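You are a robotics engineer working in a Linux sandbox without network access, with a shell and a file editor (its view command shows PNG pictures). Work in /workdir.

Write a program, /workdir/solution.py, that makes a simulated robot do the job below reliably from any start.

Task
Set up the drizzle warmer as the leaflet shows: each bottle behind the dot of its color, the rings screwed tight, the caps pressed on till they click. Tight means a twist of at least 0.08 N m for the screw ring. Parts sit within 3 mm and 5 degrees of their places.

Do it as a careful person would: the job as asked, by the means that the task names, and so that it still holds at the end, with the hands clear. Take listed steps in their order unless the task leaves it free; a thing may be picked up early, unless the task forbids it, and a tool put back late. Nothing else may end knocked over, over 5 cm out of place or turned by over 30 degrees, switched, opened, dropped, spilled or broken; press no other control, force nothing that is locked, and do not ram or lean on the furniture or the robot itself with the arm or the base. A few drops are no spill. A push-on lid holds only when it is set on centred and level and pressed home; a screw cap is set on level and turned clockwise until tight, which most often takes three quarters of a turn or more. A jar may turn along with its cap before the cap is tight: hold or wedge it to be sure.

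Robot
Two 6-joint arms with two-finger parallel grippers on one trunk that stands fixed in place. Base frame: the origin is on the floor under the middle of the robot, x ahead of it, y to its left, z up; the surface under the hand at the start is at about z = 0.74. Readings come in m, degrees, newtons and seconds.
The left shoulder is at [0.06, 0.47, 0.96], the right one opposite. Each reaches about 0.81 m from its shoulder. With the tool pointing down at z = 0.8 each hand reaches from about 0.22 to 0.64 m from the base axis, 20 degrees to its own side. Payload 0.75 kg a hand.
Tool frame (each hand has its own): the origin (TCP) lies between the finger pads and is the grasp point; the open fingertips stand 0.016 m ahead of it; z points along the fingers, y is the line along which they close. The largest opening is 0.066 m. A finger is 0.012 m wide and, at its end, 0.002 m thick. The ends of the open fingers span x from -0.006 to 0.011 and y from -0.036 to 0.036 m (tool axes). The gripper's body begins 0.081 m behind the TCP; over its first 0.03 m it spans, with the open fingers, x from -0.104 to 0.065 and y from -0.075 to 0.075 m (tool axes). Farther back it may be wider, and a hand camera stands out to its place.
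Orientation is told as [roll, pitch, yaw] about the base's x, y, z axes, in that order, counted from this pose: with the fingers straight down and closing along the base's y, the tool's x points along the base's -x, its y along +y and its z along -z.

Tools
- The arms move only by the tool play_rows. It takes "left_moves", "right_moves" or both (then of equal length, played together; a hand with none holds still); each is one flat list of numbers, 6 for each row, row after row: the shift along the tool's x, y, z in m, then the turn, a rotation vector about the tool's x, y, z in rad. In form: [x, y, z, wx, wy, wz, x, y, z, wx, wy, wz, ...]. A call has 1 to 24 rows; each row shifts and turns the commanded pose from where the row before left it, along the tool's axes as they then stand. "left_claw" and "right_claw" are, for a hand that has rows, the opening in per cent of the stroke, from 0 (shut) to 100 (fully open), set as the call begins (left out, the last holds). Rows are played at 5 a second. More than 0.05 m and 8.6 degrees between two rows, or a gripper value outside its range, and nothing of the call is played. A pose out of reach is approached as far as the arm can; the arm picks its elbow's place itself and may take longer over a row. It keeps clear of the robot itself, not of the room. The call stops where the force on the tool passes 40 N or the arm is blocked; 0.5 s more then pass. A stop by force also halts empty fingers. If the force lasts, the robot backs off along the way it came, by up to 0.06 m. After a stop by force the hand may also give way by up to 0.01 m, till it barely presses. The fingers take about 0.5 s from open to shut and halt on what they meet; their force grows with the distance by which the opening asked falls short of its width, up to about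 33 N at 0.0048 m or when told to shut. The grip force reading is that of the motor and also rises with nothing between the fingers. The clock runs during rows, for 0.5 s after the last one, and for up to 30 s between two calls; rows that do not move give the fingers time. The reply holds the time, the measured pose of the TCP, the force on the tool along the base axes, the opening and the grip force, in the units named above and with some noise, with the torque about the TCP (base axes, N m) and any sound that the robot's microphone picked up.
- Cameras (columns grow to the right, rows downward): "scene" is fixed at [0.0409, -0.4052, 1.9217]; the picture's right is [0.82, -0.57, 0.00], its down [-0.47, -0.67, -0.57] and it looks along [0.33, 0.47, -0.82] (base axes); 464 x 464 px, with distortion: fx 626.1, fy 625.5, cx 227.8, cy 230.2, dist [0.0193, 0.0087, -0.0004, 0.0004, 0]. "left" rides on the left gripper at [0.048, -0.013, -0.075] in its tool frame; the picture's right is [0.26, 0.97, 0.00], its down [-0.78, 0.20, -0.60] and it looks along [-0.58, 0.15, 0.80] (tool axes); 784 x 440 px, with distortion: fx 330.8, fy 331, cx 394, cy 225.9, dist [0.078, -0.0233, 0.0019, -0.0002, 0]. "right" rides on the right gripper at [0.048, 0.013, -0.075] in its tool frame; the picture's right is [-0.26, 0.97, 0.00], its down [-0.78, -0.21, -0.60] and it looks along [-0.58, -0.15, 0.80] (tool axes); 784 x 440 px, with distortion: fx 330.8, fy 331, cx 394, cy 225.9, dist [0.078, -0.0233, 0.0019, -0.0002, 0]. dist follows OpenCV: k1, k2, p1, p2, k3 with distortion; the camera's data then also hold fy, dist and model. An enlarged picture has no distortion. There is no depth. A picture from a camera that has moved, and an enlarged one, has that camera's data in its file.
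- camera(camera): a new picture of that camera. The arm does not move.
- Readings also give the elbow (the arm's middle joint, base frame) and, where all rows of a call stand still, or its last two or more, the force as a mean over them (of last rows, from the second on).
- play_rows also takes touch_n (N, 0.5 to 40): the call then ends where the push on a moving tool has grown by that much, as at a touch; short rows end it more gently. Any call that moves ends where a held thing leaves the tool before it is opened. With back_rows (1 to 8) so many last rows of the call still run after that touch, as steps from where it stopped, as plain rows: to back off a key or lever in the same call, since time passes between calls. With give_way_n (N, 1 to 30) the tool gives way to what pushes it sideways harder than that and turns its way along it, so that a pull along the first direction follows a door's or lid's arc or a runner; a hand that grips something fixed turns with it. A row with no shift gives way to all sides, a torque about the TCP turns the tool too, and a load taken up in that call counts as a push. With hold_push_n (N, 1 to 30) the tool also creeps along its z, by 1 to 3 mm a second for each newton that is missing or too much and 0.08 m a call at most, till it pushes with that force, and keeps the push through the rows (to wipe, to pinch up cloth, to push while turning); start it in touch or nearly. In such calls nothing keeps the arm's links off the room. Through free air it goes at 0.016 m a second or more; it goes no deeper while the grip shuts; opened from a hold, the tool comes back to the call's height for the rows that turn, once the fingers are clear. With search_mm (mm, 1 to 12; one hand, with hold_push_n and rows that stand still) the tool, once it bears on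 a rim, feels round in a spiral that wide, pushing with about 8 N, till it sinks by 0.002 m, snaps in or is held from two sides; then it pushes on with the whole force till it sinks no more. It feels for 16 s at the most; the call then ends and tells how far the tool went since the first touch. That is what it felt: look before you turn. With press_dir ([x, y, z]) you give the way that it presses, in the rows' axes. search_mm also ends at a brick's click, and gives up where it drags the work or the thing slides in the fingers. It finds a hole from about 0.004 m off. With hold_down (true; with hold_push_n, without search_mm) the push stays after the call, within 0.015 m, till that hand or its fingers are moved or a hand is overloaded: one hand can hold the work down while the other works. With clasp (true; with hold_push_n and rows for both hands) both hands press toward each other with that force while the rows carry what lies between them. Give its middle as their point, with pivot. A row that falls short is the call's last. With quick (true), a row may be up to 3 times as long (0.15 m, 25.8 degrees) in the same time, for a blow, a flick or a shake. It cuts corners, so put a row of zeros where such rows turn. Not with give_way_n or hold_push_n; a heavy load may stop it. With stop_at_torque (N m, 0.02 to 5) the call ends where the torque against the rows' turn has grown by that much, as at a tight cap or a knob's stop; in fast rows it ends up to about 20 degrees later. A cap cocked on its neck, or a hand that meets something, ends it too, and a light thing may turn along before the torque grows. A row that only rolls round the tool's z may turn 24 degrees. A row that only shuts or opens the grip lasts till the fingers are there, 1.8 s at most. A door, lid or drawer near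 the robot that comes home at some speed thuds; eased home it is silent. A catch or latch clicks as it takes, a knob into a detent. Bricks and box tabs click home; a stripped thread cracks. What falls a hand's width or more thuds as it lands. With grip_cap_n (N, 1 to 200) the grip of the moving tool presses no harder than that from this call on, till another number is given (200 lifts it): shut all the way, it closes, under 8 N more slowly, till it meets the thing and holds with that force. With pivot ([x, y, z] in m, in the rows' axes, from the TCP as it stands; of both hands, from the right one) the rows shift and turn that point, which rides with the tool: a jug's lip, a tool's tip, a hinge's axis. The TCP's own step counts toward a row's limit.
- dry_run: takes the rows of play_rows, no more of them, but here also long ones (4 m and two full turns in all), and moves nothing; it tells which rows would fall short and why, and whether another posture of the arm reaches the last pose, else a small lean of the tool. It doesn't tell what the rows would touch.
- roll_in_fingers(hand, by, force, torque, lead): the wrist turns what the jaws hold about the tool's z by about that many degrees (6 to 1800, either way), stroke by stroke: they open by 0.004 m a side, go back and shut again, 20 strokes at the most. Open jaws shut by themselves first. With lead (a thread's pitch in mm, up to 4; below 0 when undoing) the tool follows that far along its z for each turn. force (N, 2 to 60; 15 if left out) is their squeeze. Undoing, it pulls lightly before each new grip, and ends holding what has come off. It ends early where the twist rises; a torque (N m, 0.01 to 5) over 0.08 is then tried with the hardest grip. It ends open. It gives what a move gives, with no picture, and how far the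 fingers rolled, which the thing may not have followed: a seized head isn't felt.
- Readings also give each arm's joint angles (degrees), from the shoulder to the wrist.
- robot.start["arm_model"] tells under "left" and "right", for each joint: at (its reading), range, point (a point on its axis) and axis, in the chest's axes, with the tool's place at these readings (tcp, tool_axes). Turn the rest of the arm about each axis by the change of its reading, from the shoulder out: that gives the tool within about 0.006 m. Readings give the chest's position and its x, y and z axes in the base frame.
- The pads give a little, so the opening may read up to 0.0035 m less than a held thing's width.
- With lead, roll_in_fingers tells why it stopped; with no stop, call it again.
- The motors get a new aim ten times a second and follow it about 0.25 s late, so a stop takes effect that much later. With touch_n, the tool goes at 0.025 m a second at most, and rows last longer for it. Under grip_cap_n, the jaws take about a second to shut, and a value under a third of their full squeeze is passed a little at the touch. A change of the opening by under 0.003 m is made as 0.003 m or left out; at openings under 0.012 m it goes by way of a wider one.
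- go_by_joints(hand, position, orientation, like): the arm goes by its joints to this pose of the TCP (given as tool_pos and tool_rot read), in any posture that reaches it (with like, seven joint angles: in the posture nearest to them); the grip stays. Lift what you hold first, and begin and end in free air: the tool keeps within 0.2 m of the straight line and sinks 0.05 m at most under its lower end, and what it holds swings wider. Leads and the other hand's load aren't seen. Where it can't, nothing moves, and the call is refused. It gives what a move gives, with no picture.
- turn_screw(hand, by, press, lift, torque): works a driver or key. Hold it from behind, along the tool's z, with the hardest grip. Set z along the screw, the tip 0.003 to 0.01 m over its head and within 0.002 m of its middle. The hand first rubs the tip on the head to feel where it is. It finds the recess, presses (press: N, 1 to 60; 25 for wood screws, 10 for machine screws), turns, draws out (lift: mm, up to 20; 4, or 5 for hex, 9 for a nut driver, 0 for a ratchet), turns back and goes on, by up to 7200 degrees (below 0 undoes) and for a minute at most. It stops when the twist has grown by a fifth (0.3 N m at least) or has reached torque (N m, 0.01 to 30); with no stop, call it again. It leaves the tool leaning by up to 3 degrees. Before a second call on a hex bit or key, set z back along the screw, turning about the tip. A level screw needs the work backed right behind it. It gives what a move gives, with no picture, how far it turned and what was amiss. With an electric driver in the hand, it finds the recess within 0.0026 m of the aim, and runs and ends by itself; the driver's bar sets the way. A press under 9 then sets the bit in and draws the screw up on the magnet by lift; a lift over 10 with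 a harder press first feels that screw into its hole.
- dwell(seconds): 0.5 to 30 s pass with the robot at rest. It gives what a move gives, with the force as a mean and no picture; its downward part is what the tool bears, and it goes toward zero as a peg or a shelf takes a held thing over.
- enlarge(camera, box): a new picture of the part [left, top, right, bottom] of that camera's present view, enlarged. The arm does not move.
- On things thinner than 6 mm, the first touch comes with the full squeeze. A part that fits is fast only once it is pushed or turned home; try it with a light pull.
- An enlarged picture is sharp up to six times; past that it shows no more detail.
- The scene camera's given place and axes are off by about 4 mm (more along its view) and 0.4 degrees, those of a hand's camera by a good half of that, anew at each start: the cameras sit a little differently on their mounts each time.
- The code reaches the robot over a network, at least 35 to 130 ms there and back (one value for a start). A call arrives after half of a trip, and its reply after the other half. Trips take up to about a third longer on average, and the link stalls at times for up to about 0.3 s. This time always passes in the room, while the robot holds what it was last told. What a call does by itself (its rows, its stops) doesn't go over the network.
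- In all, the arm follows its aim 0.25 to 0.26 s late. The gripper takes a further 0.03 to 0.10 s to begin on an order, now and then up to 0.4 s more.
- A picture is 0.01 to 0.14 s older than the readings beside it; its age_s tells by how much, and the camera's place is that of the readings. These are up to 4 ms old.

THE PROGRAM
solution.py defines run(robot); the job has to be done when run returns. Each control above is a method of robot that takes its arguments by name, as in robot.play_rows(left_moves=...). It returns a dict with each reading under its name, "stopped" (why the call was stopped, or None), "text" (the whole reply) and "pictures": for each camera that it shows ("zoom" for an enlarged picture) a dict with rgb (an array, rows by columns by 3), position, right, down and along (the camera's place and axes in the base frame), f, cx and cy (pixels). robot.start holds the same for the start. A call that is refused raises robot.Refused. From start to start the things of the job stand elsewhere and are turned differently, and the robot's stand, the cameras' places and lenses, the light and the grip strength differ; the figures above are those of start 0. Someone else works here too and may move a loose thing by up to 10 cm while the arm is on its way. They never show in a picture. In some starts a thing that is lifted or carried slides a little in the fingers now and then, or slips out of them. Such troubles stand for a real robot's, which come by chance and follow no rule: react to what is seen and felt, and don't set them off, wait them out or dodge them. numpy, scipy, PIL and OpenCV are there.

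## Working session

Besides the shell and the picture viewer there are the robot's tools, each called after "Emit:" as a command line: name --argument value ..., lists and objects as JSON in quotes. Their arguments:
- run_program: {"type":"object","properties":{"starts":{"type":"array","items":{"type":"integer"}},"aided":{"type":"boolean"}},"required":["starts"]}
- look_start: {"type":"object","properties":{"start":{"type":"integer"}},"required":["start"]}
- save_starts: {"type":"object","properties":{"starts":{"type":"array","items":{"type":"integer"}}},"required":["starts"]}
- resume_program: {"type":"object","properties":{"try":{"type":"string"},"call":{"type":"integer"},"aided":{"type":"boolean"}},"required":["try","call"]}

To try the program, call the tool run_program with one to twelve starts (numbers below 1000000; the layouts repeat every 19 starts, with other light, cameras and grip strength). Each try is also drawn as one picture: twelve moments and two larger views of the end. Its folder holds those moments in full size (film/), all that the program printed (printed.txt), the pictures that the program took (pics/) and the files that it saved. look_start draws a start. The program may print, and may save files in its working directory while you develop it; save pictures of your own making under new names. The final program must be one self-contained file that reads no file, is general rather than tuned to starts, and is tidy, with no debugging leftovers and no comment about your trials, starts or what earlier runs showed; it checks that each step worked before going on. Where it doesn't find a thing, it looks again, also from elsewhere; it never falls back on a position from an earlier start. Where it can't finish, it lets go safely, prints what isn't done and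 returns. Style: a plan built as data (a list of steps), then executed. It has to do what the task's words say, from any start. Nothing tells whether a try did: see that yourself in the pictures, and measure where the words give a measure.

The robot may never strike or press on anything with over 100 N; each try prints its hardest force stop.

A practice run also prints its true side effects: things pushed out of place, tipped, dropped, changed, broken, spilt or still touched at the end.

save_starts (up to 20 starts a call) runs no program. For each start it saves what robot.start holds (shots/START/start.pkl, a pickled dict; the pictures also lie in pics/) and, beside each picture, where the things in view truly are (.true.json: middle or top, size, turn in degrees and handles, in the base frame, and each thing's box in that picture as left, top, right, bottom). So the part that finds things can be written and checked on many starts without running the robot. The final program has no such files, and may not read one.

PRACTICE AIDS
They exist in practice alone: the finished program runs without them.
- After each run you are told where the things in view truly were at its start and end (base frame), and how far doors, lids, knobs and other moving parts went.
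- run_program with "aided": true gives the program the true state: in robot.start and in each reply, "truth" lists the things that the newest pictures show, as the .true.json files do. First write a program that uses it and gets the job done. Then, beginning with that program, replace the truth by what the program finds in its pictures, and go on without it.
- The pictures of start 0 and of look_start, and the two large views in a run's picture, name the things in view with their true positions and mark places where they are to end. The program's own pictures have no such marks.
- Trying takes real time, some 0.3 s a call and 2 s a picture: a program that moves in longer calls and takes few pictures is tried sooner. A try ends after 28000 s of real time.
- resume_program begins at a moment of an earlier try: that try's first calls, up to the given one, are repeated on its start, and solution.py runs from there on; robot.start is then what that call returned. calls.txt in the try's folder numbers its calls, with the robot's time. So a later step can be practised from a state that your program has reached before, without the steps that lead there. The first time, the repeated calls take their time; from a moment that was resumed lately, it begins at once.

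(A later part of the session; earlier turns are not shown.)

View /workdir/runs/055_start32/film.png

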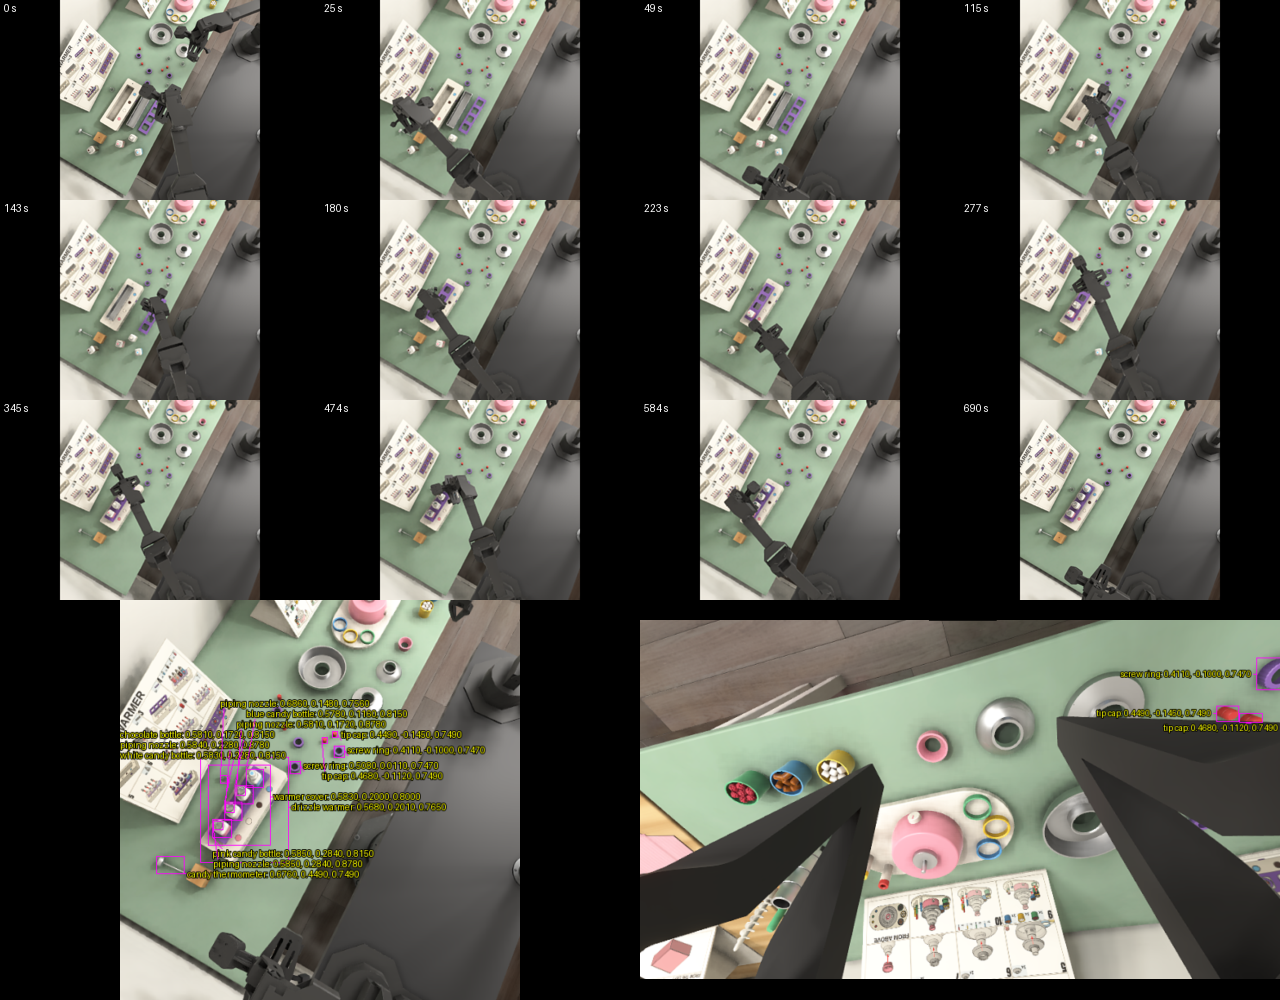

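View /workdir/runs/055_start36/film.png

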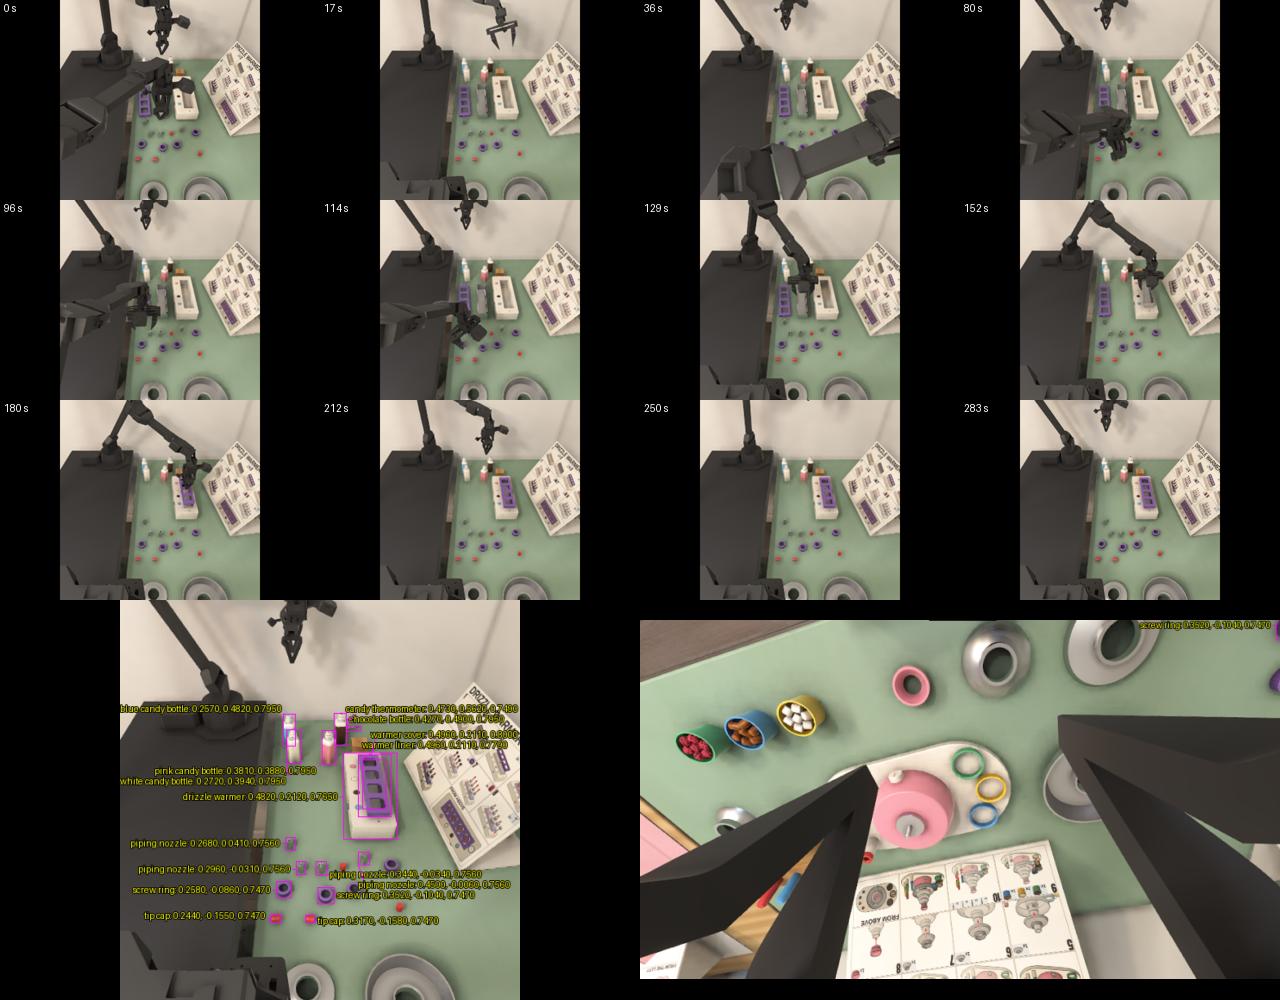

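```bash
cd /workdir && cat src/30_arm.py; sed -n 160,186p runs/055_start36/calls.txt | cut -c1-260
```

```text
# ---------------------------------------------------------------------------------------------
# One arm: calibrated pose, motion with friction compensation, gripper and camera
# ---------------------------------------------------------------------------------------------

ROW_SHIFT, ROW_TURN, ROW_SPIN, MAX_ROWS = 0.048, 8.3 * DEG, 23 * DEG, 24
CAMERA_PLACE = np.array([0.048, -0.013, -0.075])
# Six joint offsets, four sags per unit of torque, then shift and turn of the camera and of the arm's foot.
ERROR_SPREAD = np.r_[[3 * DEG] * 6, np.array([0.02, 0.05, 0.1, 0.1]) * DEG,
                     [3 * MM] * 3, [0.3 * DEG] * 3, [2 * MM] * 3, [0.2 * DEG] * 3]
# A joint rests short of its aim by: a bias, a share of its load, and friction without and with load.
LAG_GUESS = np.array([[0, 0, 0.17, 0], [0, -0.11, 0.1, 0.08], [0, -0.09, 0.15, 0.06],
                      [0, 0, 0.1, 0], [0, 0, 0.15, 0], [0, 0, 0.15, 0]]) * DEG
LAG_SPREAD = np.array([0.1, 0.04, 0.1, 0.03]) * DEG
LAG_NOISE = 0.12 * DEG
DROP_BIAS = np.array([0, -0.15, -0.15, 0, 0, 0]) * DEG
BLOCKED, ASTRAY = 4 * MM, 20 * MM
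RUN_UP = np.array([0, 1.6, 2.2, 0, 1.2, 0]) * DEG
RUN_UP_HEIGHT, SHOULDER_SHARE = 10 * MM, 0.75


class Lag:
    """How far each joint rests short of its aim; learnt from the arm's own moves."""

    def __init__(self, linkage, bias=np.zeros(6)):
        self.linkage, self.fit = linkage, LAG_GUESS + np.outer(bias, [1, 0, 0, 0])
        self.normal, self.moment = np.tile(np.diag(LAG_SPREAD ** -2.0), (6, 1, 1)), self.fit * LAG_SPREAD ** -2.0

    def terms(self, q, ways):
        load = self.linkage.gravity(q)
        return np.c_[np.ones(6), load, ways, ways * abs(load)]

    def __call__(self, q, ways):
        return (self.terms(q, ways) * self.fit).sum(1)

    def learn(self, q, ways, lag):
        terms = self.terms(q, ways)
        for j in np.nonzero((ways != 0) & (abs(lag - self(q, ways)) < DEG))[0]:
            self.normal[j] += np.outer(terms[j], terms[j]) / LAG_NOISE ** 2
            self.moment[j] += terms[j] * lag[j] / LAG_NOISE ** 2
            self.fit[j] = np.linalg.solve(self.normal[j], self.moment[j])


class Arm(Linkage):
    def __init__(self, robot, side):
        start, model = robot.start, robot.start["arm_model"][side]
        super().__init__(np.array(start["chest position"]).round(3) + model["point"][1])
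        self.robot, self.side = robot, side
        self.mirror = mirror = 1 if side == "left" else -1
        self.signs = np.array([-mirror, 1, 1, -mirror, 1, -mirror])
        self.errors, self.finger_sights, self.table_tint = np.zeros(len(ERROR_SPREAD)), [], None
        self.load, self.parked, self.shunned = None, False, []
        self.read(start)
        self.aim = self.pose(self.q)
        picture = start["pictures"][side]
        axes = np.array([picture[k] for k in ("right", "down", "along")]).T
        self.mount = frame(CAMERA_PLACE * [1, mirror, 1], turn(rotvec(self.aim[:3, :3].T @ axes)))
        self.picture_size = np.array(picture["rgb"].shape[1::-1])
        self.lens = View(picture, self)
        self.lag, self.drop_lag, self.trim = Lag(self), Lag(self, DROP_BIAS), np.zeros(6)

    # -- state

    def read(self, reply):
        """Takes in a reply; the rounded joint and tool readings are merged into one posture."""
        self.reply = reply
        q = np.delete(reply[f"{self.side}_joint angles"], 2) * self.signs * DEG
        axes = Rotation.from_euler("xyz", reply[f"{self.side}_tool_rot"], degrees=True).as_matrix()
        miss = difference(frame(reply[f"{self.side}_tool_pos"], axes @ DOWN), self.pose(q))
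        weights = np.array([1 / (0.1 * MM)] * 3 + [1 / (0.1 * DEG)] * 3)
        slope = self.jacobian(q) * weights[:, None]
        self.q = q + np.linalg.solve(slope.T @ slope + np.eye(6) / (0.1 * DEG) ** 2, slope.T @ (miss * weights))
        self.opening = reply[f"{self.side}_width"]

    def joint_errors(self, q, errors):
        return errors[:6] + np.r_[0, errors[6:10], 0] * self.gravity(q)

    def stand(self, errors):
        return shifted(swung(np.eye(4), self.shoulder, errors[19:]), errors[16:19])

    def tool_pose(self, q, errors):
        return self.stand(errors) @ self.pose(q + self.joint_errors(q, errors))

    def camera_pose(self, q, errors):
        return self.tool_pose(q, errors) @ nudged(self.mount, errors[10:16])

    def sight_fingers(self, views):
        """Notes where the edges of the open fingers show; this pins the camera to the tool."""
        fits = [Fit(FINGERTIPS, v.tool, [v], freedoms((3, 3, 3), (0.2, 0.2, 0.2), v.tool[:3, :3])) for v in views]
        places = np.array([apply(inverse(fit.pose), view.eye) for fit, view in zip(fits, views)])
        for fit, place in zip(fits, places):
            if fit.support > 0.6 and norm(place - np.median(places, axis=0)) < 0.6 * MM:
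                outline = fit.outlines[0]
                gaps, clear = outline.nearest_edges(2)
                weights = (clear > 0.7) * (abs(gaps) < 0.8) / (0.2 * np.sqrt(len(gaps)))
                self.finger_sights.append((apply(inverse(fit.pose), outline.points),
                                           outline.normals * weights[:, None],
                                           outline.spots + gaps[:, None] * outline.normals))

    def fingertip_misses(self, errors):
        into_camera = inverse(nudged(self.mount, errors[10:16]))
        return np.concatenate([[0]] + [((self.lens.pixels(apply(into_camera, points)) - spots) * normals).sum(1)
                                       for points, normals, spots in self.finger_sights])

    @property
    def here(self):
        """The tool's true pose."""
        return self.tool_pose(self.q, self.errors)

    @property
    def twist(self):
        """The torque about the tool's z axis."""
        return abs(np.array(self.reply[f"{self.side}_wrist_torque"]) @ self.here[:3, 2])

    def readings_for(self, pose):
        q = self.joints(inverse(self.stand(self.errors)) @ pose)
        return q - self.joint_errors(q, self.errors)

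    # -- motion

    def take_reply(self, reply):
        """Takes in the reply to a move; returns False if the move was cut short."""
        self.read(reply)
        if reply["stopped"]:
            self.aim = self.pose(self.q)
        if self.load:
            self.load.follow(self)
        return not reply["stopped"]

    def play(self, aims, **options):
        """Sends the motors through these aims, one row each; returns False if the call was cut short."""
        rows, last = [], self.aim
        for pose in aims:
            twist = difference(pose, last)
            parts = int(max(norm(twist[:3]) / ROW_SHIFT, norm(twist[3:]) / ROW_TURN)) + 1
            for _ in range(parts):
                rows.append(np.r_[twist[:3] @ last[:3, :3], twist[3:] @ last[:3, :3]] / parts)
                last = nudged(last, twist / parts)
        self.aim = last
        for part in np.array_split(np.array(rows).round(7), -(-len(rows) // MAX_ROWS)):
            if not self.take_reply(self.robot.play_rows(**{f"{self.side}_moves": part.ravel().tolist()}, **options)):
                return False
        return True

    def spin(self, angle, step=ROW_SPIN, **options):
        """Turns the tool about its own z axis; returns False if the call was cut short."""
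        rows = min(int(abs(angle) / step) + 1, MAX_ROWS)
        self.aim = self.aim @ flat(0, 0, 0, angle)
        moves = [0, 0, 0, 0, 0, float(angle) / rows] * rows
        return self.take_reply(self.robot.play_rows(**{f"{self.side}_moves": moves}, **options))

    def jump(self, q):
        """Goes to a posture by the joints; afterwards the motors' aim is known exactly."""
        aim = self.pose(q)
        angles = Rotation.from_matrix(aim[:3, :3] @ DOWN).as_euler("xyz", degrees=True)
        try:
            reply = self.robot.go_by_joints(hand=self.side, position=aim[:3, 3].tolist(), orientation=angles.tolist(),
                                            like=np.insert(q * self.signs / DEG, 2, 0).tolist())
        except self.robot.Refused:
            start = self.joints(self.aim)
            return self.play([self.pose(between) for between in
                              np.linspace(start, q, int(abs(q - start).max() / (5 * DEG)) + 2)[1:]])
        self.aim = aim
        return self.take_reply(reply)

    def go(self, q):
        """Goes to a posture by the joints, leading each by what its friction holds back."""
        return self.jump(q + self.lag(q, np.sign(q - self.q) * (RUN_UP > 0)))

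    def rest(self):
        """Aims the motors at where the arm is, so that it presses on nothing."""
        self.jump(self.q + self.lag(self.q, np.zeros(6)))

    def follow(self, path, **options):
        """Follows a list of joint readings, each joint led by what its friction holds back."""
        aims, ways, anchor = [], np.zeros(6), self.q.copy()
        travel = np.ptp(np.vstack([self.q, path]), axis=0)
        for q in path:
            moved = (abs(q - anchor) > 0.03 * DEG) & (travel > 0.1 * DEG)
            ways = np.where(moved, np.sign(q - anchor), ways)
            anchor = np.where(moved, q, anchor)
            aims.append(self.pose(q + self.lag(q, ways)))
        self.play(aims, **options)
        return ways

    def line(self, start, end, pace):
        """Joint readings along a straight move that starts and ends gently."""
        twist = difference(end, start)
        rows = int(max(norm(twist[:3]) / pace, norm(twist[3:]) / (5.5 * DEG)) * 1.3) + 3
        return [self.readings_for(nudged(start, twist * s)) for s in eased(rows)]

    def through(self, poses, pace=6 * MM, **options):
        """Goes through some poses at an even, slow pace."""
        path = []
        for last, pose in zip([self.here, *poses], poses):
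            twist = difference(pose, last)
            rows = int(max(norm(twist[:3]) / pace, norm(twist[3:]) / (2.5 * DEG))) + 1
            path += [self.readings_for(nudged(last, twist * (k + 1) / rows)) for k in range(rows)]
        self.follow(path, **options)

    def lift(self, height):
        self.move(self.within_reach(shifted(self.here, Z * height)))

    def move(self, pose, pace=0.03):
        before = self.q
        ways = self.follow(self.line(self.here, pose, pace))
        self.lag.learn(self.q, np.where(abs(self.q - before) > 2.5 * DEG, ways, 0), self.joints(self.aim) - self.q)

    def slide(self, step, shares=(0.6, 0.9, 1.0), **options):
        """Shifts the motors' aim without turning it."""
        return self.play([shifted(self.aim, step * share) for share in shares], **options)

    def miss(self, pose, point):
        """From where a point of the tool is to where `pose` puts it."""
        return apply(pose, point) - apply(self.here, point)

    def drop(self, pose, top):
        """Comes down from `top` in one brisk move, after a run-up that takes the slack out of the joints.

        The tool nods a little about what it holds, so that the shoulder, which sticks most, keeps moving.
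        """
        goal, start = self.readings_for(pose), self.readings_for(top)
        slope = self.jacobian(start)
        lever = top[:3, :3] @ (self.load.hold[:3, 3] if self.load else FINGERTIP)
        sink, nod = np.linalg.solve(slope, np.c_[np.r_[-Z, 0, 0, 0], np.r_[np.cross(lever, slope[3:, 1]), slope[3:, 1]]]).T
        nod *= max(-SHOULDER_SHARE / slope[2, 1] - sink[1], 0) / max(nod[1], 0.5)
        start -= nod * min(top[2, 3] - pose[2, 3], 25 * MM)
        ways = np.where(sink + nod < 0, -1, 1) * (RUN_UP > 0)
        back = -ways * RUN_UP
        back[1] += min((RUN_UP_HEIGHT - slope[2] @ back) / slope[2, 1], 0)
        lead = self.drop_lag(goal, ways) + self.trim
        if not (self.jump(start + back + lead) and self.jump(start + lead)):
            raise Setback(f"the {self.side} arm has met something: {self.reply['stopped']}")
        self.jump(goal + lead)
        return ways

    def settle(self, pose, top, point=np.zeros(3), tolerance=0.6 * MM, afresh=True):
        """Drops onto a pose in free air, trimming the joints until a point of the tool lands right."""
        if afresh:
            self.trim = np.zeros(6)
        for gain in (0.9, 0.7, 0.5, 0.0):
            ways = self.drop(pose, top)
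            miss = self.miss(pose, point)
            if not afresh and miss[2] < -BLOCKED:
                break
            if norm(miss) > ASTRAY or self.reply["stopped"]:
                raise Setback(f"the {self.side} arm does not get where it should")
            self.trim += gain * (self.readings_for(pose) - self.q) * (0.5 if norm(miss) < tolerance else 1)
            if miss[2] > -BLOCKED:
                self.trim += self.drop_lag(self.q, ways)
                self.drop_lag.learn(self.q, ways, self.joints(self.aim) - self.q)
                self.trim -= self.drop_lag(self.q, ways)
            if norm(miss) < tolerance:
                break

    def lower(self, pose, point=np.zeros(3), press=4 * MM, stride=4 * MM):
        """Goes down to a pose, or until the aim is `press` farther than the tool; returns the height left."""
        owed = 0.0
        while True:
            miss = self.miss(pose, point)
            if miss[2] > -0.4 * MM or owed > press:
                return -miss[2]
            step = min(stride, max(-miss[2], 1 * MM))
            if not self.slide(np.r_[np.clip(miss[:2], -MM, MM) * (owed < press / 2), -step], (0.5, 1.0)):
                return -self.miss(pose, point)[2]
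            owed = max(owed + step - (self.miss(pose, point)[2] - miss[2]), 0)

    def grip(self, opening, force=200, rows=1):
        self.play([self.aim] * rows, grip_cap_n=force,
                  **{f"{self.side}_claw": float(np.clip(100 * opening / STROKE, 0, 100))})

    # -- camera

    def view_from(self, tool):
        """The view that the camera would have with the tool at a pose, less its picture."""
        view = copy.copy(self.lens)
        view.tool, view.pose, view.opening = tool, tool @ nudged(self.mount, self.errors[10:16]), self.opening
        return view

    def look(self, points=None, margin=0.0):
        """A picture, enlarged as far as it still shows these points with a margin round them."""
        if points is not None:
            local = apply(inverse(self.camera_pose(self.q, self.errors)), np.reshape(points, (-1, 3)))
            spots, border = self.lens.pixels(local), margin * self.lens.focal[0] / np.maximum(local[:, 2:], 0.05)
            low, high = (spots - border).min(0), (spots + border).max(0)
            half = self.picture_size / 2 * max(((high - low) / self.picture_size).max(), 1 / 5)
            if half[0] < 0.4 * self.picture_size[0]:
                middle = np.clip((low + high) / 2, half, self.picture_size - half)
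                box = np.r_[middle - half, middle + half].round().astype(int).tolist()
                return View(self.robot.enlarge(camera=self.side, box=box)["pictures"]["zoom"], self)
        return View(self.robot.camera(camera=self.side)["pictures"][self.side], self)


def eased(rows):
    """Shares of the way at the end of each row, slow over the first two and the last three rows."""
    index = np.arange(rows)
    speed = np.minimum(np.minimum((index + 1) / 2, ((rows - index) / 3) ** 1.5), 1)
    return np.cumsum(speed) / speed.sum()


160 195.9 s go_by_joints
161 196.0 s enlarge
162 196.9 s go_by_joints
163 197.6 s go_by_joints
164 198.4 s go_by_joints
165 199.2 s go_by_joints
166 200.0 s go_by_joints
167 200.8 s go_by_joints
168 202.4 s play_rows
169 204.5 s play_rows
170 205.2 s go_by_joints
171 206.4 s play_rows
172 207.7 s play_rows
173 208.8 s go_by_joints
174 210.0 s play_rows
175 211.3 s play_rows
176 212.4 s go_by_joints
177 213.6 s play_rows
178 214.9 s play_rows
179 216.1 s go_by_joints
180 217.2 s play_rows
181 218.6 s play_rows
182 219.9 s go_by_joints
183 221.0 s play_rows
184 222.4 s play_rows
185 223.8 s go_by_joints
186 225.0 s play_rows
```

```bash
cd /workdir && cat exp/dev.py | head -60; cat src/25_view.py; ls runs/055_start32/pics | head -50; cat runs/055_start32/pics/$(ls runs/055_start32/pics | grep json | sed -n 5p) | head -c 1500
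```

```text
import sys,pickle,glob
exec(''.join(open(f).read() for f in sorted(glob.glob('/workdir/src/[0-9]*.py'))))
np.set_printoptions(precision=2,suppress=True,linewidth=200,floatmode='fixed',sign=' ')
def load(d):
    v=View.__new__(View);v.__dict__.update(d);v.arm=None;v.cache={};return v
def rect(v,o,u,w,ur,wr,s,grid=10):
    a=np.arange(ur[0],ur[1],1/s);b=np.arange(wr[1],wr[0],-1/s)
    P=np.array(o)+a[None,:,None]*MM*np.array(u)+b[:,None,None]*MM*np.array(w)
    uv=v.project(P).astype(np.float32);im=cv2.remap(v.rgb,uv[...,0],uv[...,1],cv2.INTER_CUBIC)
    g=im.copy()
    for x in range(int(np.ceil(ur[0]/grid))*grid,ur[1],grid):
        i=int(round((x-ur[0])*s));g[:,i]=(0,255,255)
    for y in range(int(np.ceil(wr[0]/grid))*grid+grid,wr[1],grid):
        i=int(round((wr[1]-y)*s));g[i]=(0,255,255)
    im=cv2.addWeighted(im,.7,g,.3,0)
    for x in range(int(np.ceil(ur[0]/grid))*grid,ur[1],grid*(2 if grid*s<35 else 1)): cv2.putText(im,str(x),(int((x-ur[0])*s)+1,12),0,.36,(255,255,0),1)
    for y in range(int(np.ceil(wr[0]/grid))*grid,wr[1],grid): cv2.putText(im,str(y),(1,int((wr[1]-y)*s)-2),0,.36,(255,255,0),1)
    return im
def sheet(ims,width=1500,name='tmp/m1.png'):
    x=y=h=0;pos=[]
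    for im in ims:
        if x+im.shape[1]>width and x: x=0;y+=h;h=0
        pos.append((x,y));x+=im.shape[1]+4;h=max(h,im.shape[0]+4)
    W=np.zeros((y+h,max(p[0]+i.shape[1] for p,i in zip(pos,ims)),3),np.uint8)
    for (x,y),im in zip(pos,ims): W[y:y+im.shape[0],x:x+im.shape[1]]=im
    cv2.imwrite('/workdir/'+name,W[...,::-1])
def draw(fit,crop=True,scale=1,label=''):
    out=[]
    for o in fit.outlines:
        im=cv2.resize(o.view.rgb,None,fx=scale,fy=scale,interpolation=cv2.INTER_CUBIC) if scale!=1 else o.view.rgb.copy()
        gap,clear=o.nearest_edges(3);near=np.hypot(.7,.1*MM*o.view.scale(fit.pose[:3,3]))
        for s,g,c in zip((o.spots+.5)*scale-.5,gap,clear):
            cv2.circle(im,tuple((s*8).round().astype(int).tolist()),9,(0,255,0) if abs(g)<1.5*near and c>.4 else (255,0,0),-1,cv2.LINE_AA,3)
        if crop:
            a=np.maximum(o.spots.min(0)*scale-20,0).astype(int);b=(o.spots.max(0)*scale+20).astype(int);im=im[a[1]:b[1],a[0]:b[0]].copy()
        cv2.putText(im,'%s %.2f'%(label,fit.support),(2,12),0,.45,(255,255,0),1);out.append(im)
    return out
# ---------------------------------------------------------------------------------------------
# Pictures
# ---------------------------------------------------------------------------------------------

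class View:
    """A picture with its lens and the calibrated pose of its camera."""

    def __init__(self, picture, arm=None):
        self.rgb = np.ascontiguousarray(picture["rgb"], np.uint8)
        self.size = np.array(self.rgb.shape[1::-1])
        self.focal = np.array([picture["f"], picture.get("fy", picture["f"])])
        self.centre = np.array([picture["cx"], picture["cy"]])
        self.bend = np.array(picture.get("dist", np.zeros(5)), float)
        self.arm, self.cache = arm, {}
        if arm:
            self.joints, self.opening = arm.q.copy(), arm.opening
            self.pose, self.tool = arm.camera_pose(arm.q, arm.errors), arm.here
        else:
            self.tool = None
            self.pose = frame(picture["position"],
                              np.array([picture[k] for k in ("right", "down", "along")]).T)

    @property
    def eye(self):
        return self.pose[:3, 3]

    def pixels(self, local):
        """Pixels of points given in the camera's frame."""
        spot = local[..., :2] / np.maximum(local[..., 2:], 0.005)
        x, y = spot[..., 0], spot[..., 1]
        k1, k2, p1, p2, _ = self.bend
        square = np.minimum(x * x + y * y, 2.2)
        skew = np.stack([2 * p1 * x * y + p2 * (square + 2 * x * x),
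                         p1 * (square + 2 * y * y) + 2 * p2 * x * y], -1)
        return (spot * (1 + k1 * square + k2 * square ** 2)[..., None] + skew) * self.focal + self.centre

    def project(self, points):
        return self.pixels((np.asarray(points) - self.eye) @ self.pose[:3, :3])

    def normalised(self, pixels):
        lens = np.array([[self.focal[0], 0, self.centre[0]], [0, self.focal[1], self.centre[1]], [0, 0, 1]])
        spots = np.asarray(pixels, float).reshape(-1, 1, 2)
        return cv2.undistortPointsIter(spots, lens, self.bend, None, None, (3, 20, 1e-8))[:, 0]

    def rays(self, pixels):
        spots = self.normalised(pixels)
        return unit(np.c_[spots, np.ones(len(spots))]) @ self.pose[:3, :3].T

    def at_height(self, pixels, height):
        rays = self.rays(pixels)
        return self.eye + rays * ((height - self.eye[2]) / np.minimum(rays[:, 2:], -0.02))

    def scale(self, point):
        """Pixels per metre at a point."""
        return self.focal[0] / max((point - self.eye) @ self.pose[:3, 2], 0.02)

    def shows(self, points, border=0):
        spots = self.project(points)
        ahead = (np.asarray(points) - self.eye) @ self.pose[:3, 2] > 0.02
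        return ahead & np.all((spots > border) & (spots < self.size - 1 - border), axis=-1)

    def behind_fingers(self, points, margin=0.8 * MM):
        """Whether a finger of the camera's own hand stands between points and the lens."""
        hidden = np.zeros(len(points), bool)
        if self.tool is None:
            return hidden
        for side, planes in itertools.product((1, -1), FINGER_PLANES):
            ends = apply(inverse(self.tool), np.vstack([self.eye, points])) * [1, side, 1] - Y * self.opening / 2
            heights = ends @ planes[:, :3].T + planes[:, 3] - margin
            rise = heights[1:] - heights[0]
            crossing = -heights[0] / np.where(abs(rise) < 1e-9, 1e-9, rise)
            enters = np.where(rise < 0, crossing, 0).max(1)
            leaves = np.where(rise >= 0, crossing, 1).min(1)
            hidden |= np.maximum(enters, 0) < np.minimum(leaves, 1)
        return hidden

    @property
    def fingers(self):
        """Mask of the pixels that the camera's own fingers cover, or nearly."""
        if "fingers" not in self.cache:
            grid = np.stack(np.meshgrid(*(np.arange(2, n, 4) for n in self.size)), -1)
            hidden = self.behind_fingers(self.eye + self.rays(grid), 2.5 * MM).reshape(grid.shape[:2])
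            self.cache["fingers"] = cv2.resize(hidden.astype(np.uint8), tuple(self.size), interpolation=0) > 0
        return self.cache["fingers"]

    @property
    def colours(self):
        """The logarithm of the slightly smoothed picture."""
        if "colours" not in self.cache:
            self.cache["colours"] = np.log(cv2.GaussianBlur(self.rgb.astype(np.float32), (0, 0), 0.8) + 12)
        return self.cache["colours"]

    def colours_at(self, points):
        u, v = np.clip(np.rint(self.project(points)), 0, self.size - 1).astype(int).T
        return self.colours[v, u]

    @property
    def faint(self):
        """Contrast per pixel at which an edge begins to stand out of this picture's grain."""
        if "faint" not in self.cache:
            smooth = np.log(cv2.GaussianBlur(self.rgb.astype(np.float32), (0, 0), 1.0) + 20)
            grain = np.linalg.norm(np.diff(smooth[::3], axis=1), axis=2)
            self.cache["faint"] = 0.008 + 1.5 * float(np.percentile(grain, 35))
        return self.cache["faint"]


000_left.json
000_left.png
000_right.json
000_right.png
000_scene.json
000_scene.png
006_left.json
006_left.png
008_left.json
008_left.png
010_left.json
010_left.png
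012_left.json
012_left.png
015_left.json
015_left.png
017_left.json
017_left.png
019_left.json
019_left.png
022_left.json
022_left.png
024_left.json
024_left.png
026_left.json
026_left.png
029_left.json
029_left.png
031_left.json
031_left.png
033_left.json
033_left.png
036_left.json
036_left.png
042_right.json
042_right.png
044_right.json
044_right.png
046_right.json
046_right.png
048_right.json
048_right.png
051_right.json
051_right.png
053_right.json
053_right.png
055_right.json
055_right.png
057_right.json
057_right.png
{"position": [0.2803, 0.2583, 1.079], "right": [0.2825, 0.9539, 0.1015], "down": [0.9143, -0.2997, 0.2723], "along": [0.2901, 0.0159, -0.9569], "f": 330.8, "cx": 394.0, "cy": 225.9, "fy": 331.0, "dist": [0.078, -0.0233, 0.0019, -0.0002, 0], "model": "radial", "age_s": 0.014}
```

```bash
cd /workdir && grep -h -B4 "inspect nozzle\|inspect cap\|inspect thermometer\|inspect ring" runs/04[0-9]_*/log.txt runs/05*_*/log.txt | grep "find \|inspect" | awk '/find/{if(!f){f=$0}} /inspect/{print f, "|", $0; f=""}' | grep True | sed 's/  */ /g' | grep nozzle | cut -c1-150 | head -70
```

```text
 find nozzle [(0.56, 0)] | inspect nozzle [612.2 -13.8 756.5] True [617.5 -13.6 756.4] lean 0
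 find nozzle [(0.56, 0)] | inspect nozzle [ 382.9 -178.4 756.5] True [ 384.1 -176.4 756.4] lean 0
 find nozzle [(0.43, 105)] | inspect nozzle [ 292.8 10.3 756.5] True [330.4 -8.9 747.9] lean 105
 find nozzle [(0.48, 0)] | inspect nozzle [ 374.6 -217.5 756.5] True [ 374.5 -212.7 756.4] lean 0
 find nozzle [(0.56, 0)] | inspect nozzle [643.7 -74.8 756.5] True [647.8 -74.2 756.3] lean 0
 find nozzle [(0.56, 0)] | inspect nozzle [ 392.1 -144.8 756.5] True [ 386.0 -147.2 756.5] lean 0
 find nozzle [(0.52, 0)] | inspect nozzle [ 461.6 -205.0 756.5] True [ 466.1 -204.7 756.2] lean 0
 find nozzle [(0.5, 0)] | inspect nozzle [ 378.4 -192.3 756.5] True [ 381.5 -192.5 756.2] lean 0
 find nozzle [(0.61, 0)] | inspect nozzle [642.2 -76.2 756.5] True [647.7 -75.1 756.6] lean 0
 find nozzle [(0.49, 0)] | inspect nozzle [ 395.6 -306.3 756.5] True [ 411.1 -300.3 756.5] lean 0
 find nozzle [(0.45, 105)] | inspect nozzle [ 411.1 -300.3 756.5] True [ 416.1 -287.2 747.8] lean 105
 find nozzle [(0.5, 105)] | inspect nozzle [ 416.1 -287.2 747.8] True [ 413.9 -298.0 747.8] lean 105
 find nozzle [(0.48, 0)] | inspect nozzle [ 413.9 -298.0 747.8] True [ 419.3 -304.5 756.6] lean 0
 find nozzle [(0.47, 105)] | inspect nozzle [ 419.3 -304.5 756.6] True [ 408.3 -301.3 747.7] lean 105
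 find nozzle [(0.46, 0)] | inspect nozzle [ 408.3 -301.3 747.7] True [ 413.1 -296.3 756.5] lean 0
 find nozzle [(0.43, 105)] | inspect nozzle [ 411.2 -295.7 747.8] True [ 407.6 -302.3 747.9] lean 105
 find nozzle [(0.43, 105)] | inspect nozzle [ 407.6 -302.3 747.9] True [ 419.8 -305.3 747.6] lean 105
 find nozzle [(0.49, 105)] | inspect nozzle [ 419.8 -305.3 747.6] True [ 411.7 -302.1 747.7] lean 105
 find nozzle [(0.43, 0)] | inspect nozzle [ 411.7 -302.1 747.7] True [ 414.7 -302.2 756.4] lean 0
 find nozzle [(0.44, 105)] | inspect nozzle [ 414.7 -302.2 756.4] True [ 419.8 -305.8 747.9] lean 105
 find nozzle [(0.52, 0)] | inspect nozzle [614.8 -26.4 756.5] True [617.8 -28.8 756.7] lean 0
```

```bash
cd /workdir && cat > exp/m_pics.py <<'E'
import sys,cv2,numpy as np,glob
# m_pics.py folder n1 n2 ... -> tmp/m1.png
ims=[]
for n in sys.argv[2:]:
    f=sorted(glob.glob('/workdir/runs/%s/pics/%03d_*.png'%(sys.argv[1],int(n))))
    im=cv2.imread(f[0]);cv2.putText(im,n,(4,20),0,.7,(0,255,255),2);ims.append(im)
while len(ims)%2: ims.append(ims[0]*0)
cv2.imwrite('/workdir/tmp/m1.png',np.vstack([np.hstack(ims[i:i+2]) for i in range(0,len(ims),2)]))
E
ls runs/055_start32/pics | grep png | sed -n 24,34p | tr '\n' ' '; python exp/m_pics.py 055_start32 17 19 29 31 33 46
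```

```text
055_right.png 057_right.png 062_zoom.png 064_zoom.png 068_zoom.png 071_zoom.png 078_left.png 094_left.png 116_left.png 120_left.png 125_left.png 
```

View /workdir/tmp/m1.png

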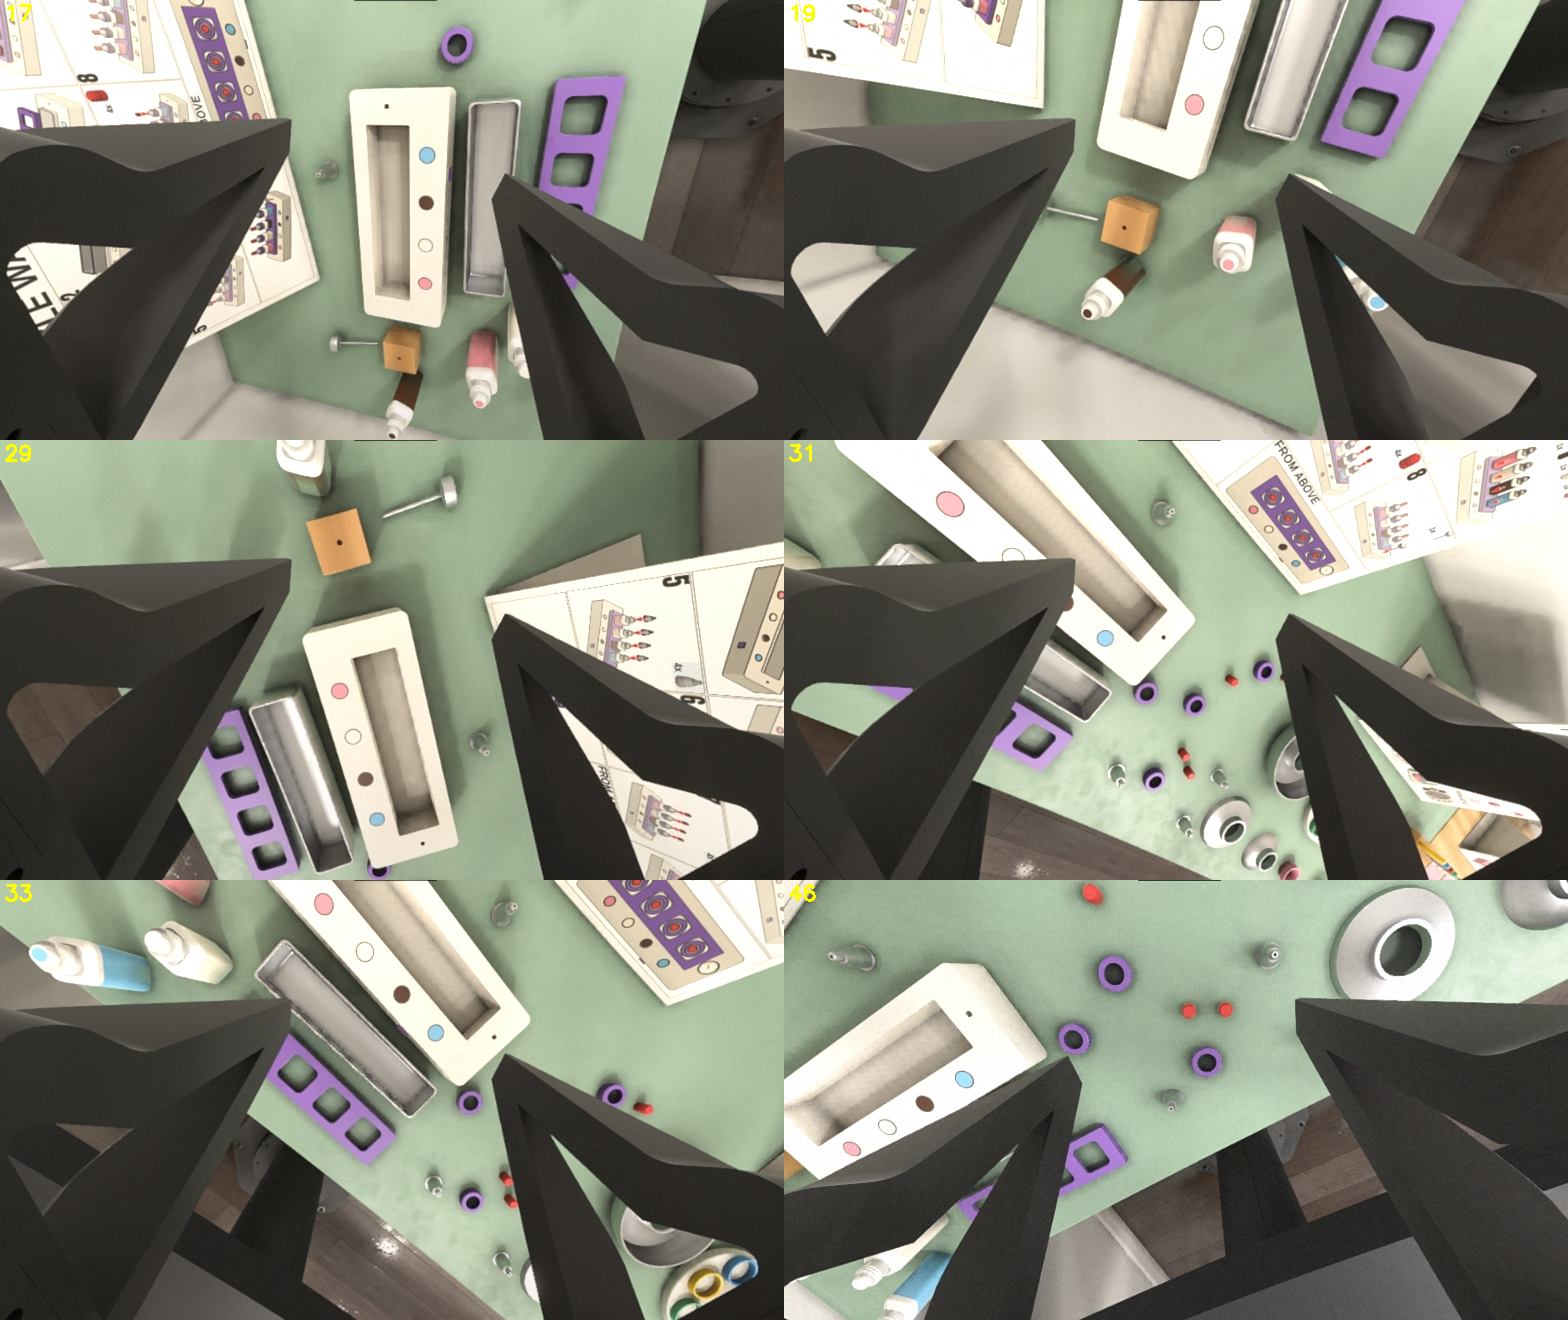

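```bash
cd /workdir && ls exp | tr '\n' ' '; grep -l "pics/" exp/*.py | tr '\n' ' '; du -sh runs; df -h /workdir | tail -1
```

```text
ba.py base.py boxfit.py cal0.py calall.py crop.py design.py dev.py ed.py f1.py f2.py f3.py h1.py h2.py h3.py h4.py h5.py h6.py hough.py kit.py lay.py lay2.py m1.py m2.py m_pics.py model.py mount.py noise.py odd.py pl.sh plan_all.sh quant.py refit.py sh.py sheet.py stat.py sum.sh t3.py t_all.py t_cal.py t_cal2.py t_clut.py t_find.py t_hard.py t_lin.py t_lin2.py t_lin3.py t_lin4.py t_lin5.py t_map.py t_mem.py t_plan.py t_s2.py t_state.py t_stray.py x_dbg.py x_geo.py x_lin.py x_mot.py x_noz.py x_q.py x_r.py x_ring.py x_short.py x_survey.py x_v.py exp/lay.py exp/m_pics.py exp/sh.py # NOTES (keep up to date)
5.8G	runs
/dev/vda        252G  7.4G   74G  10% /
```

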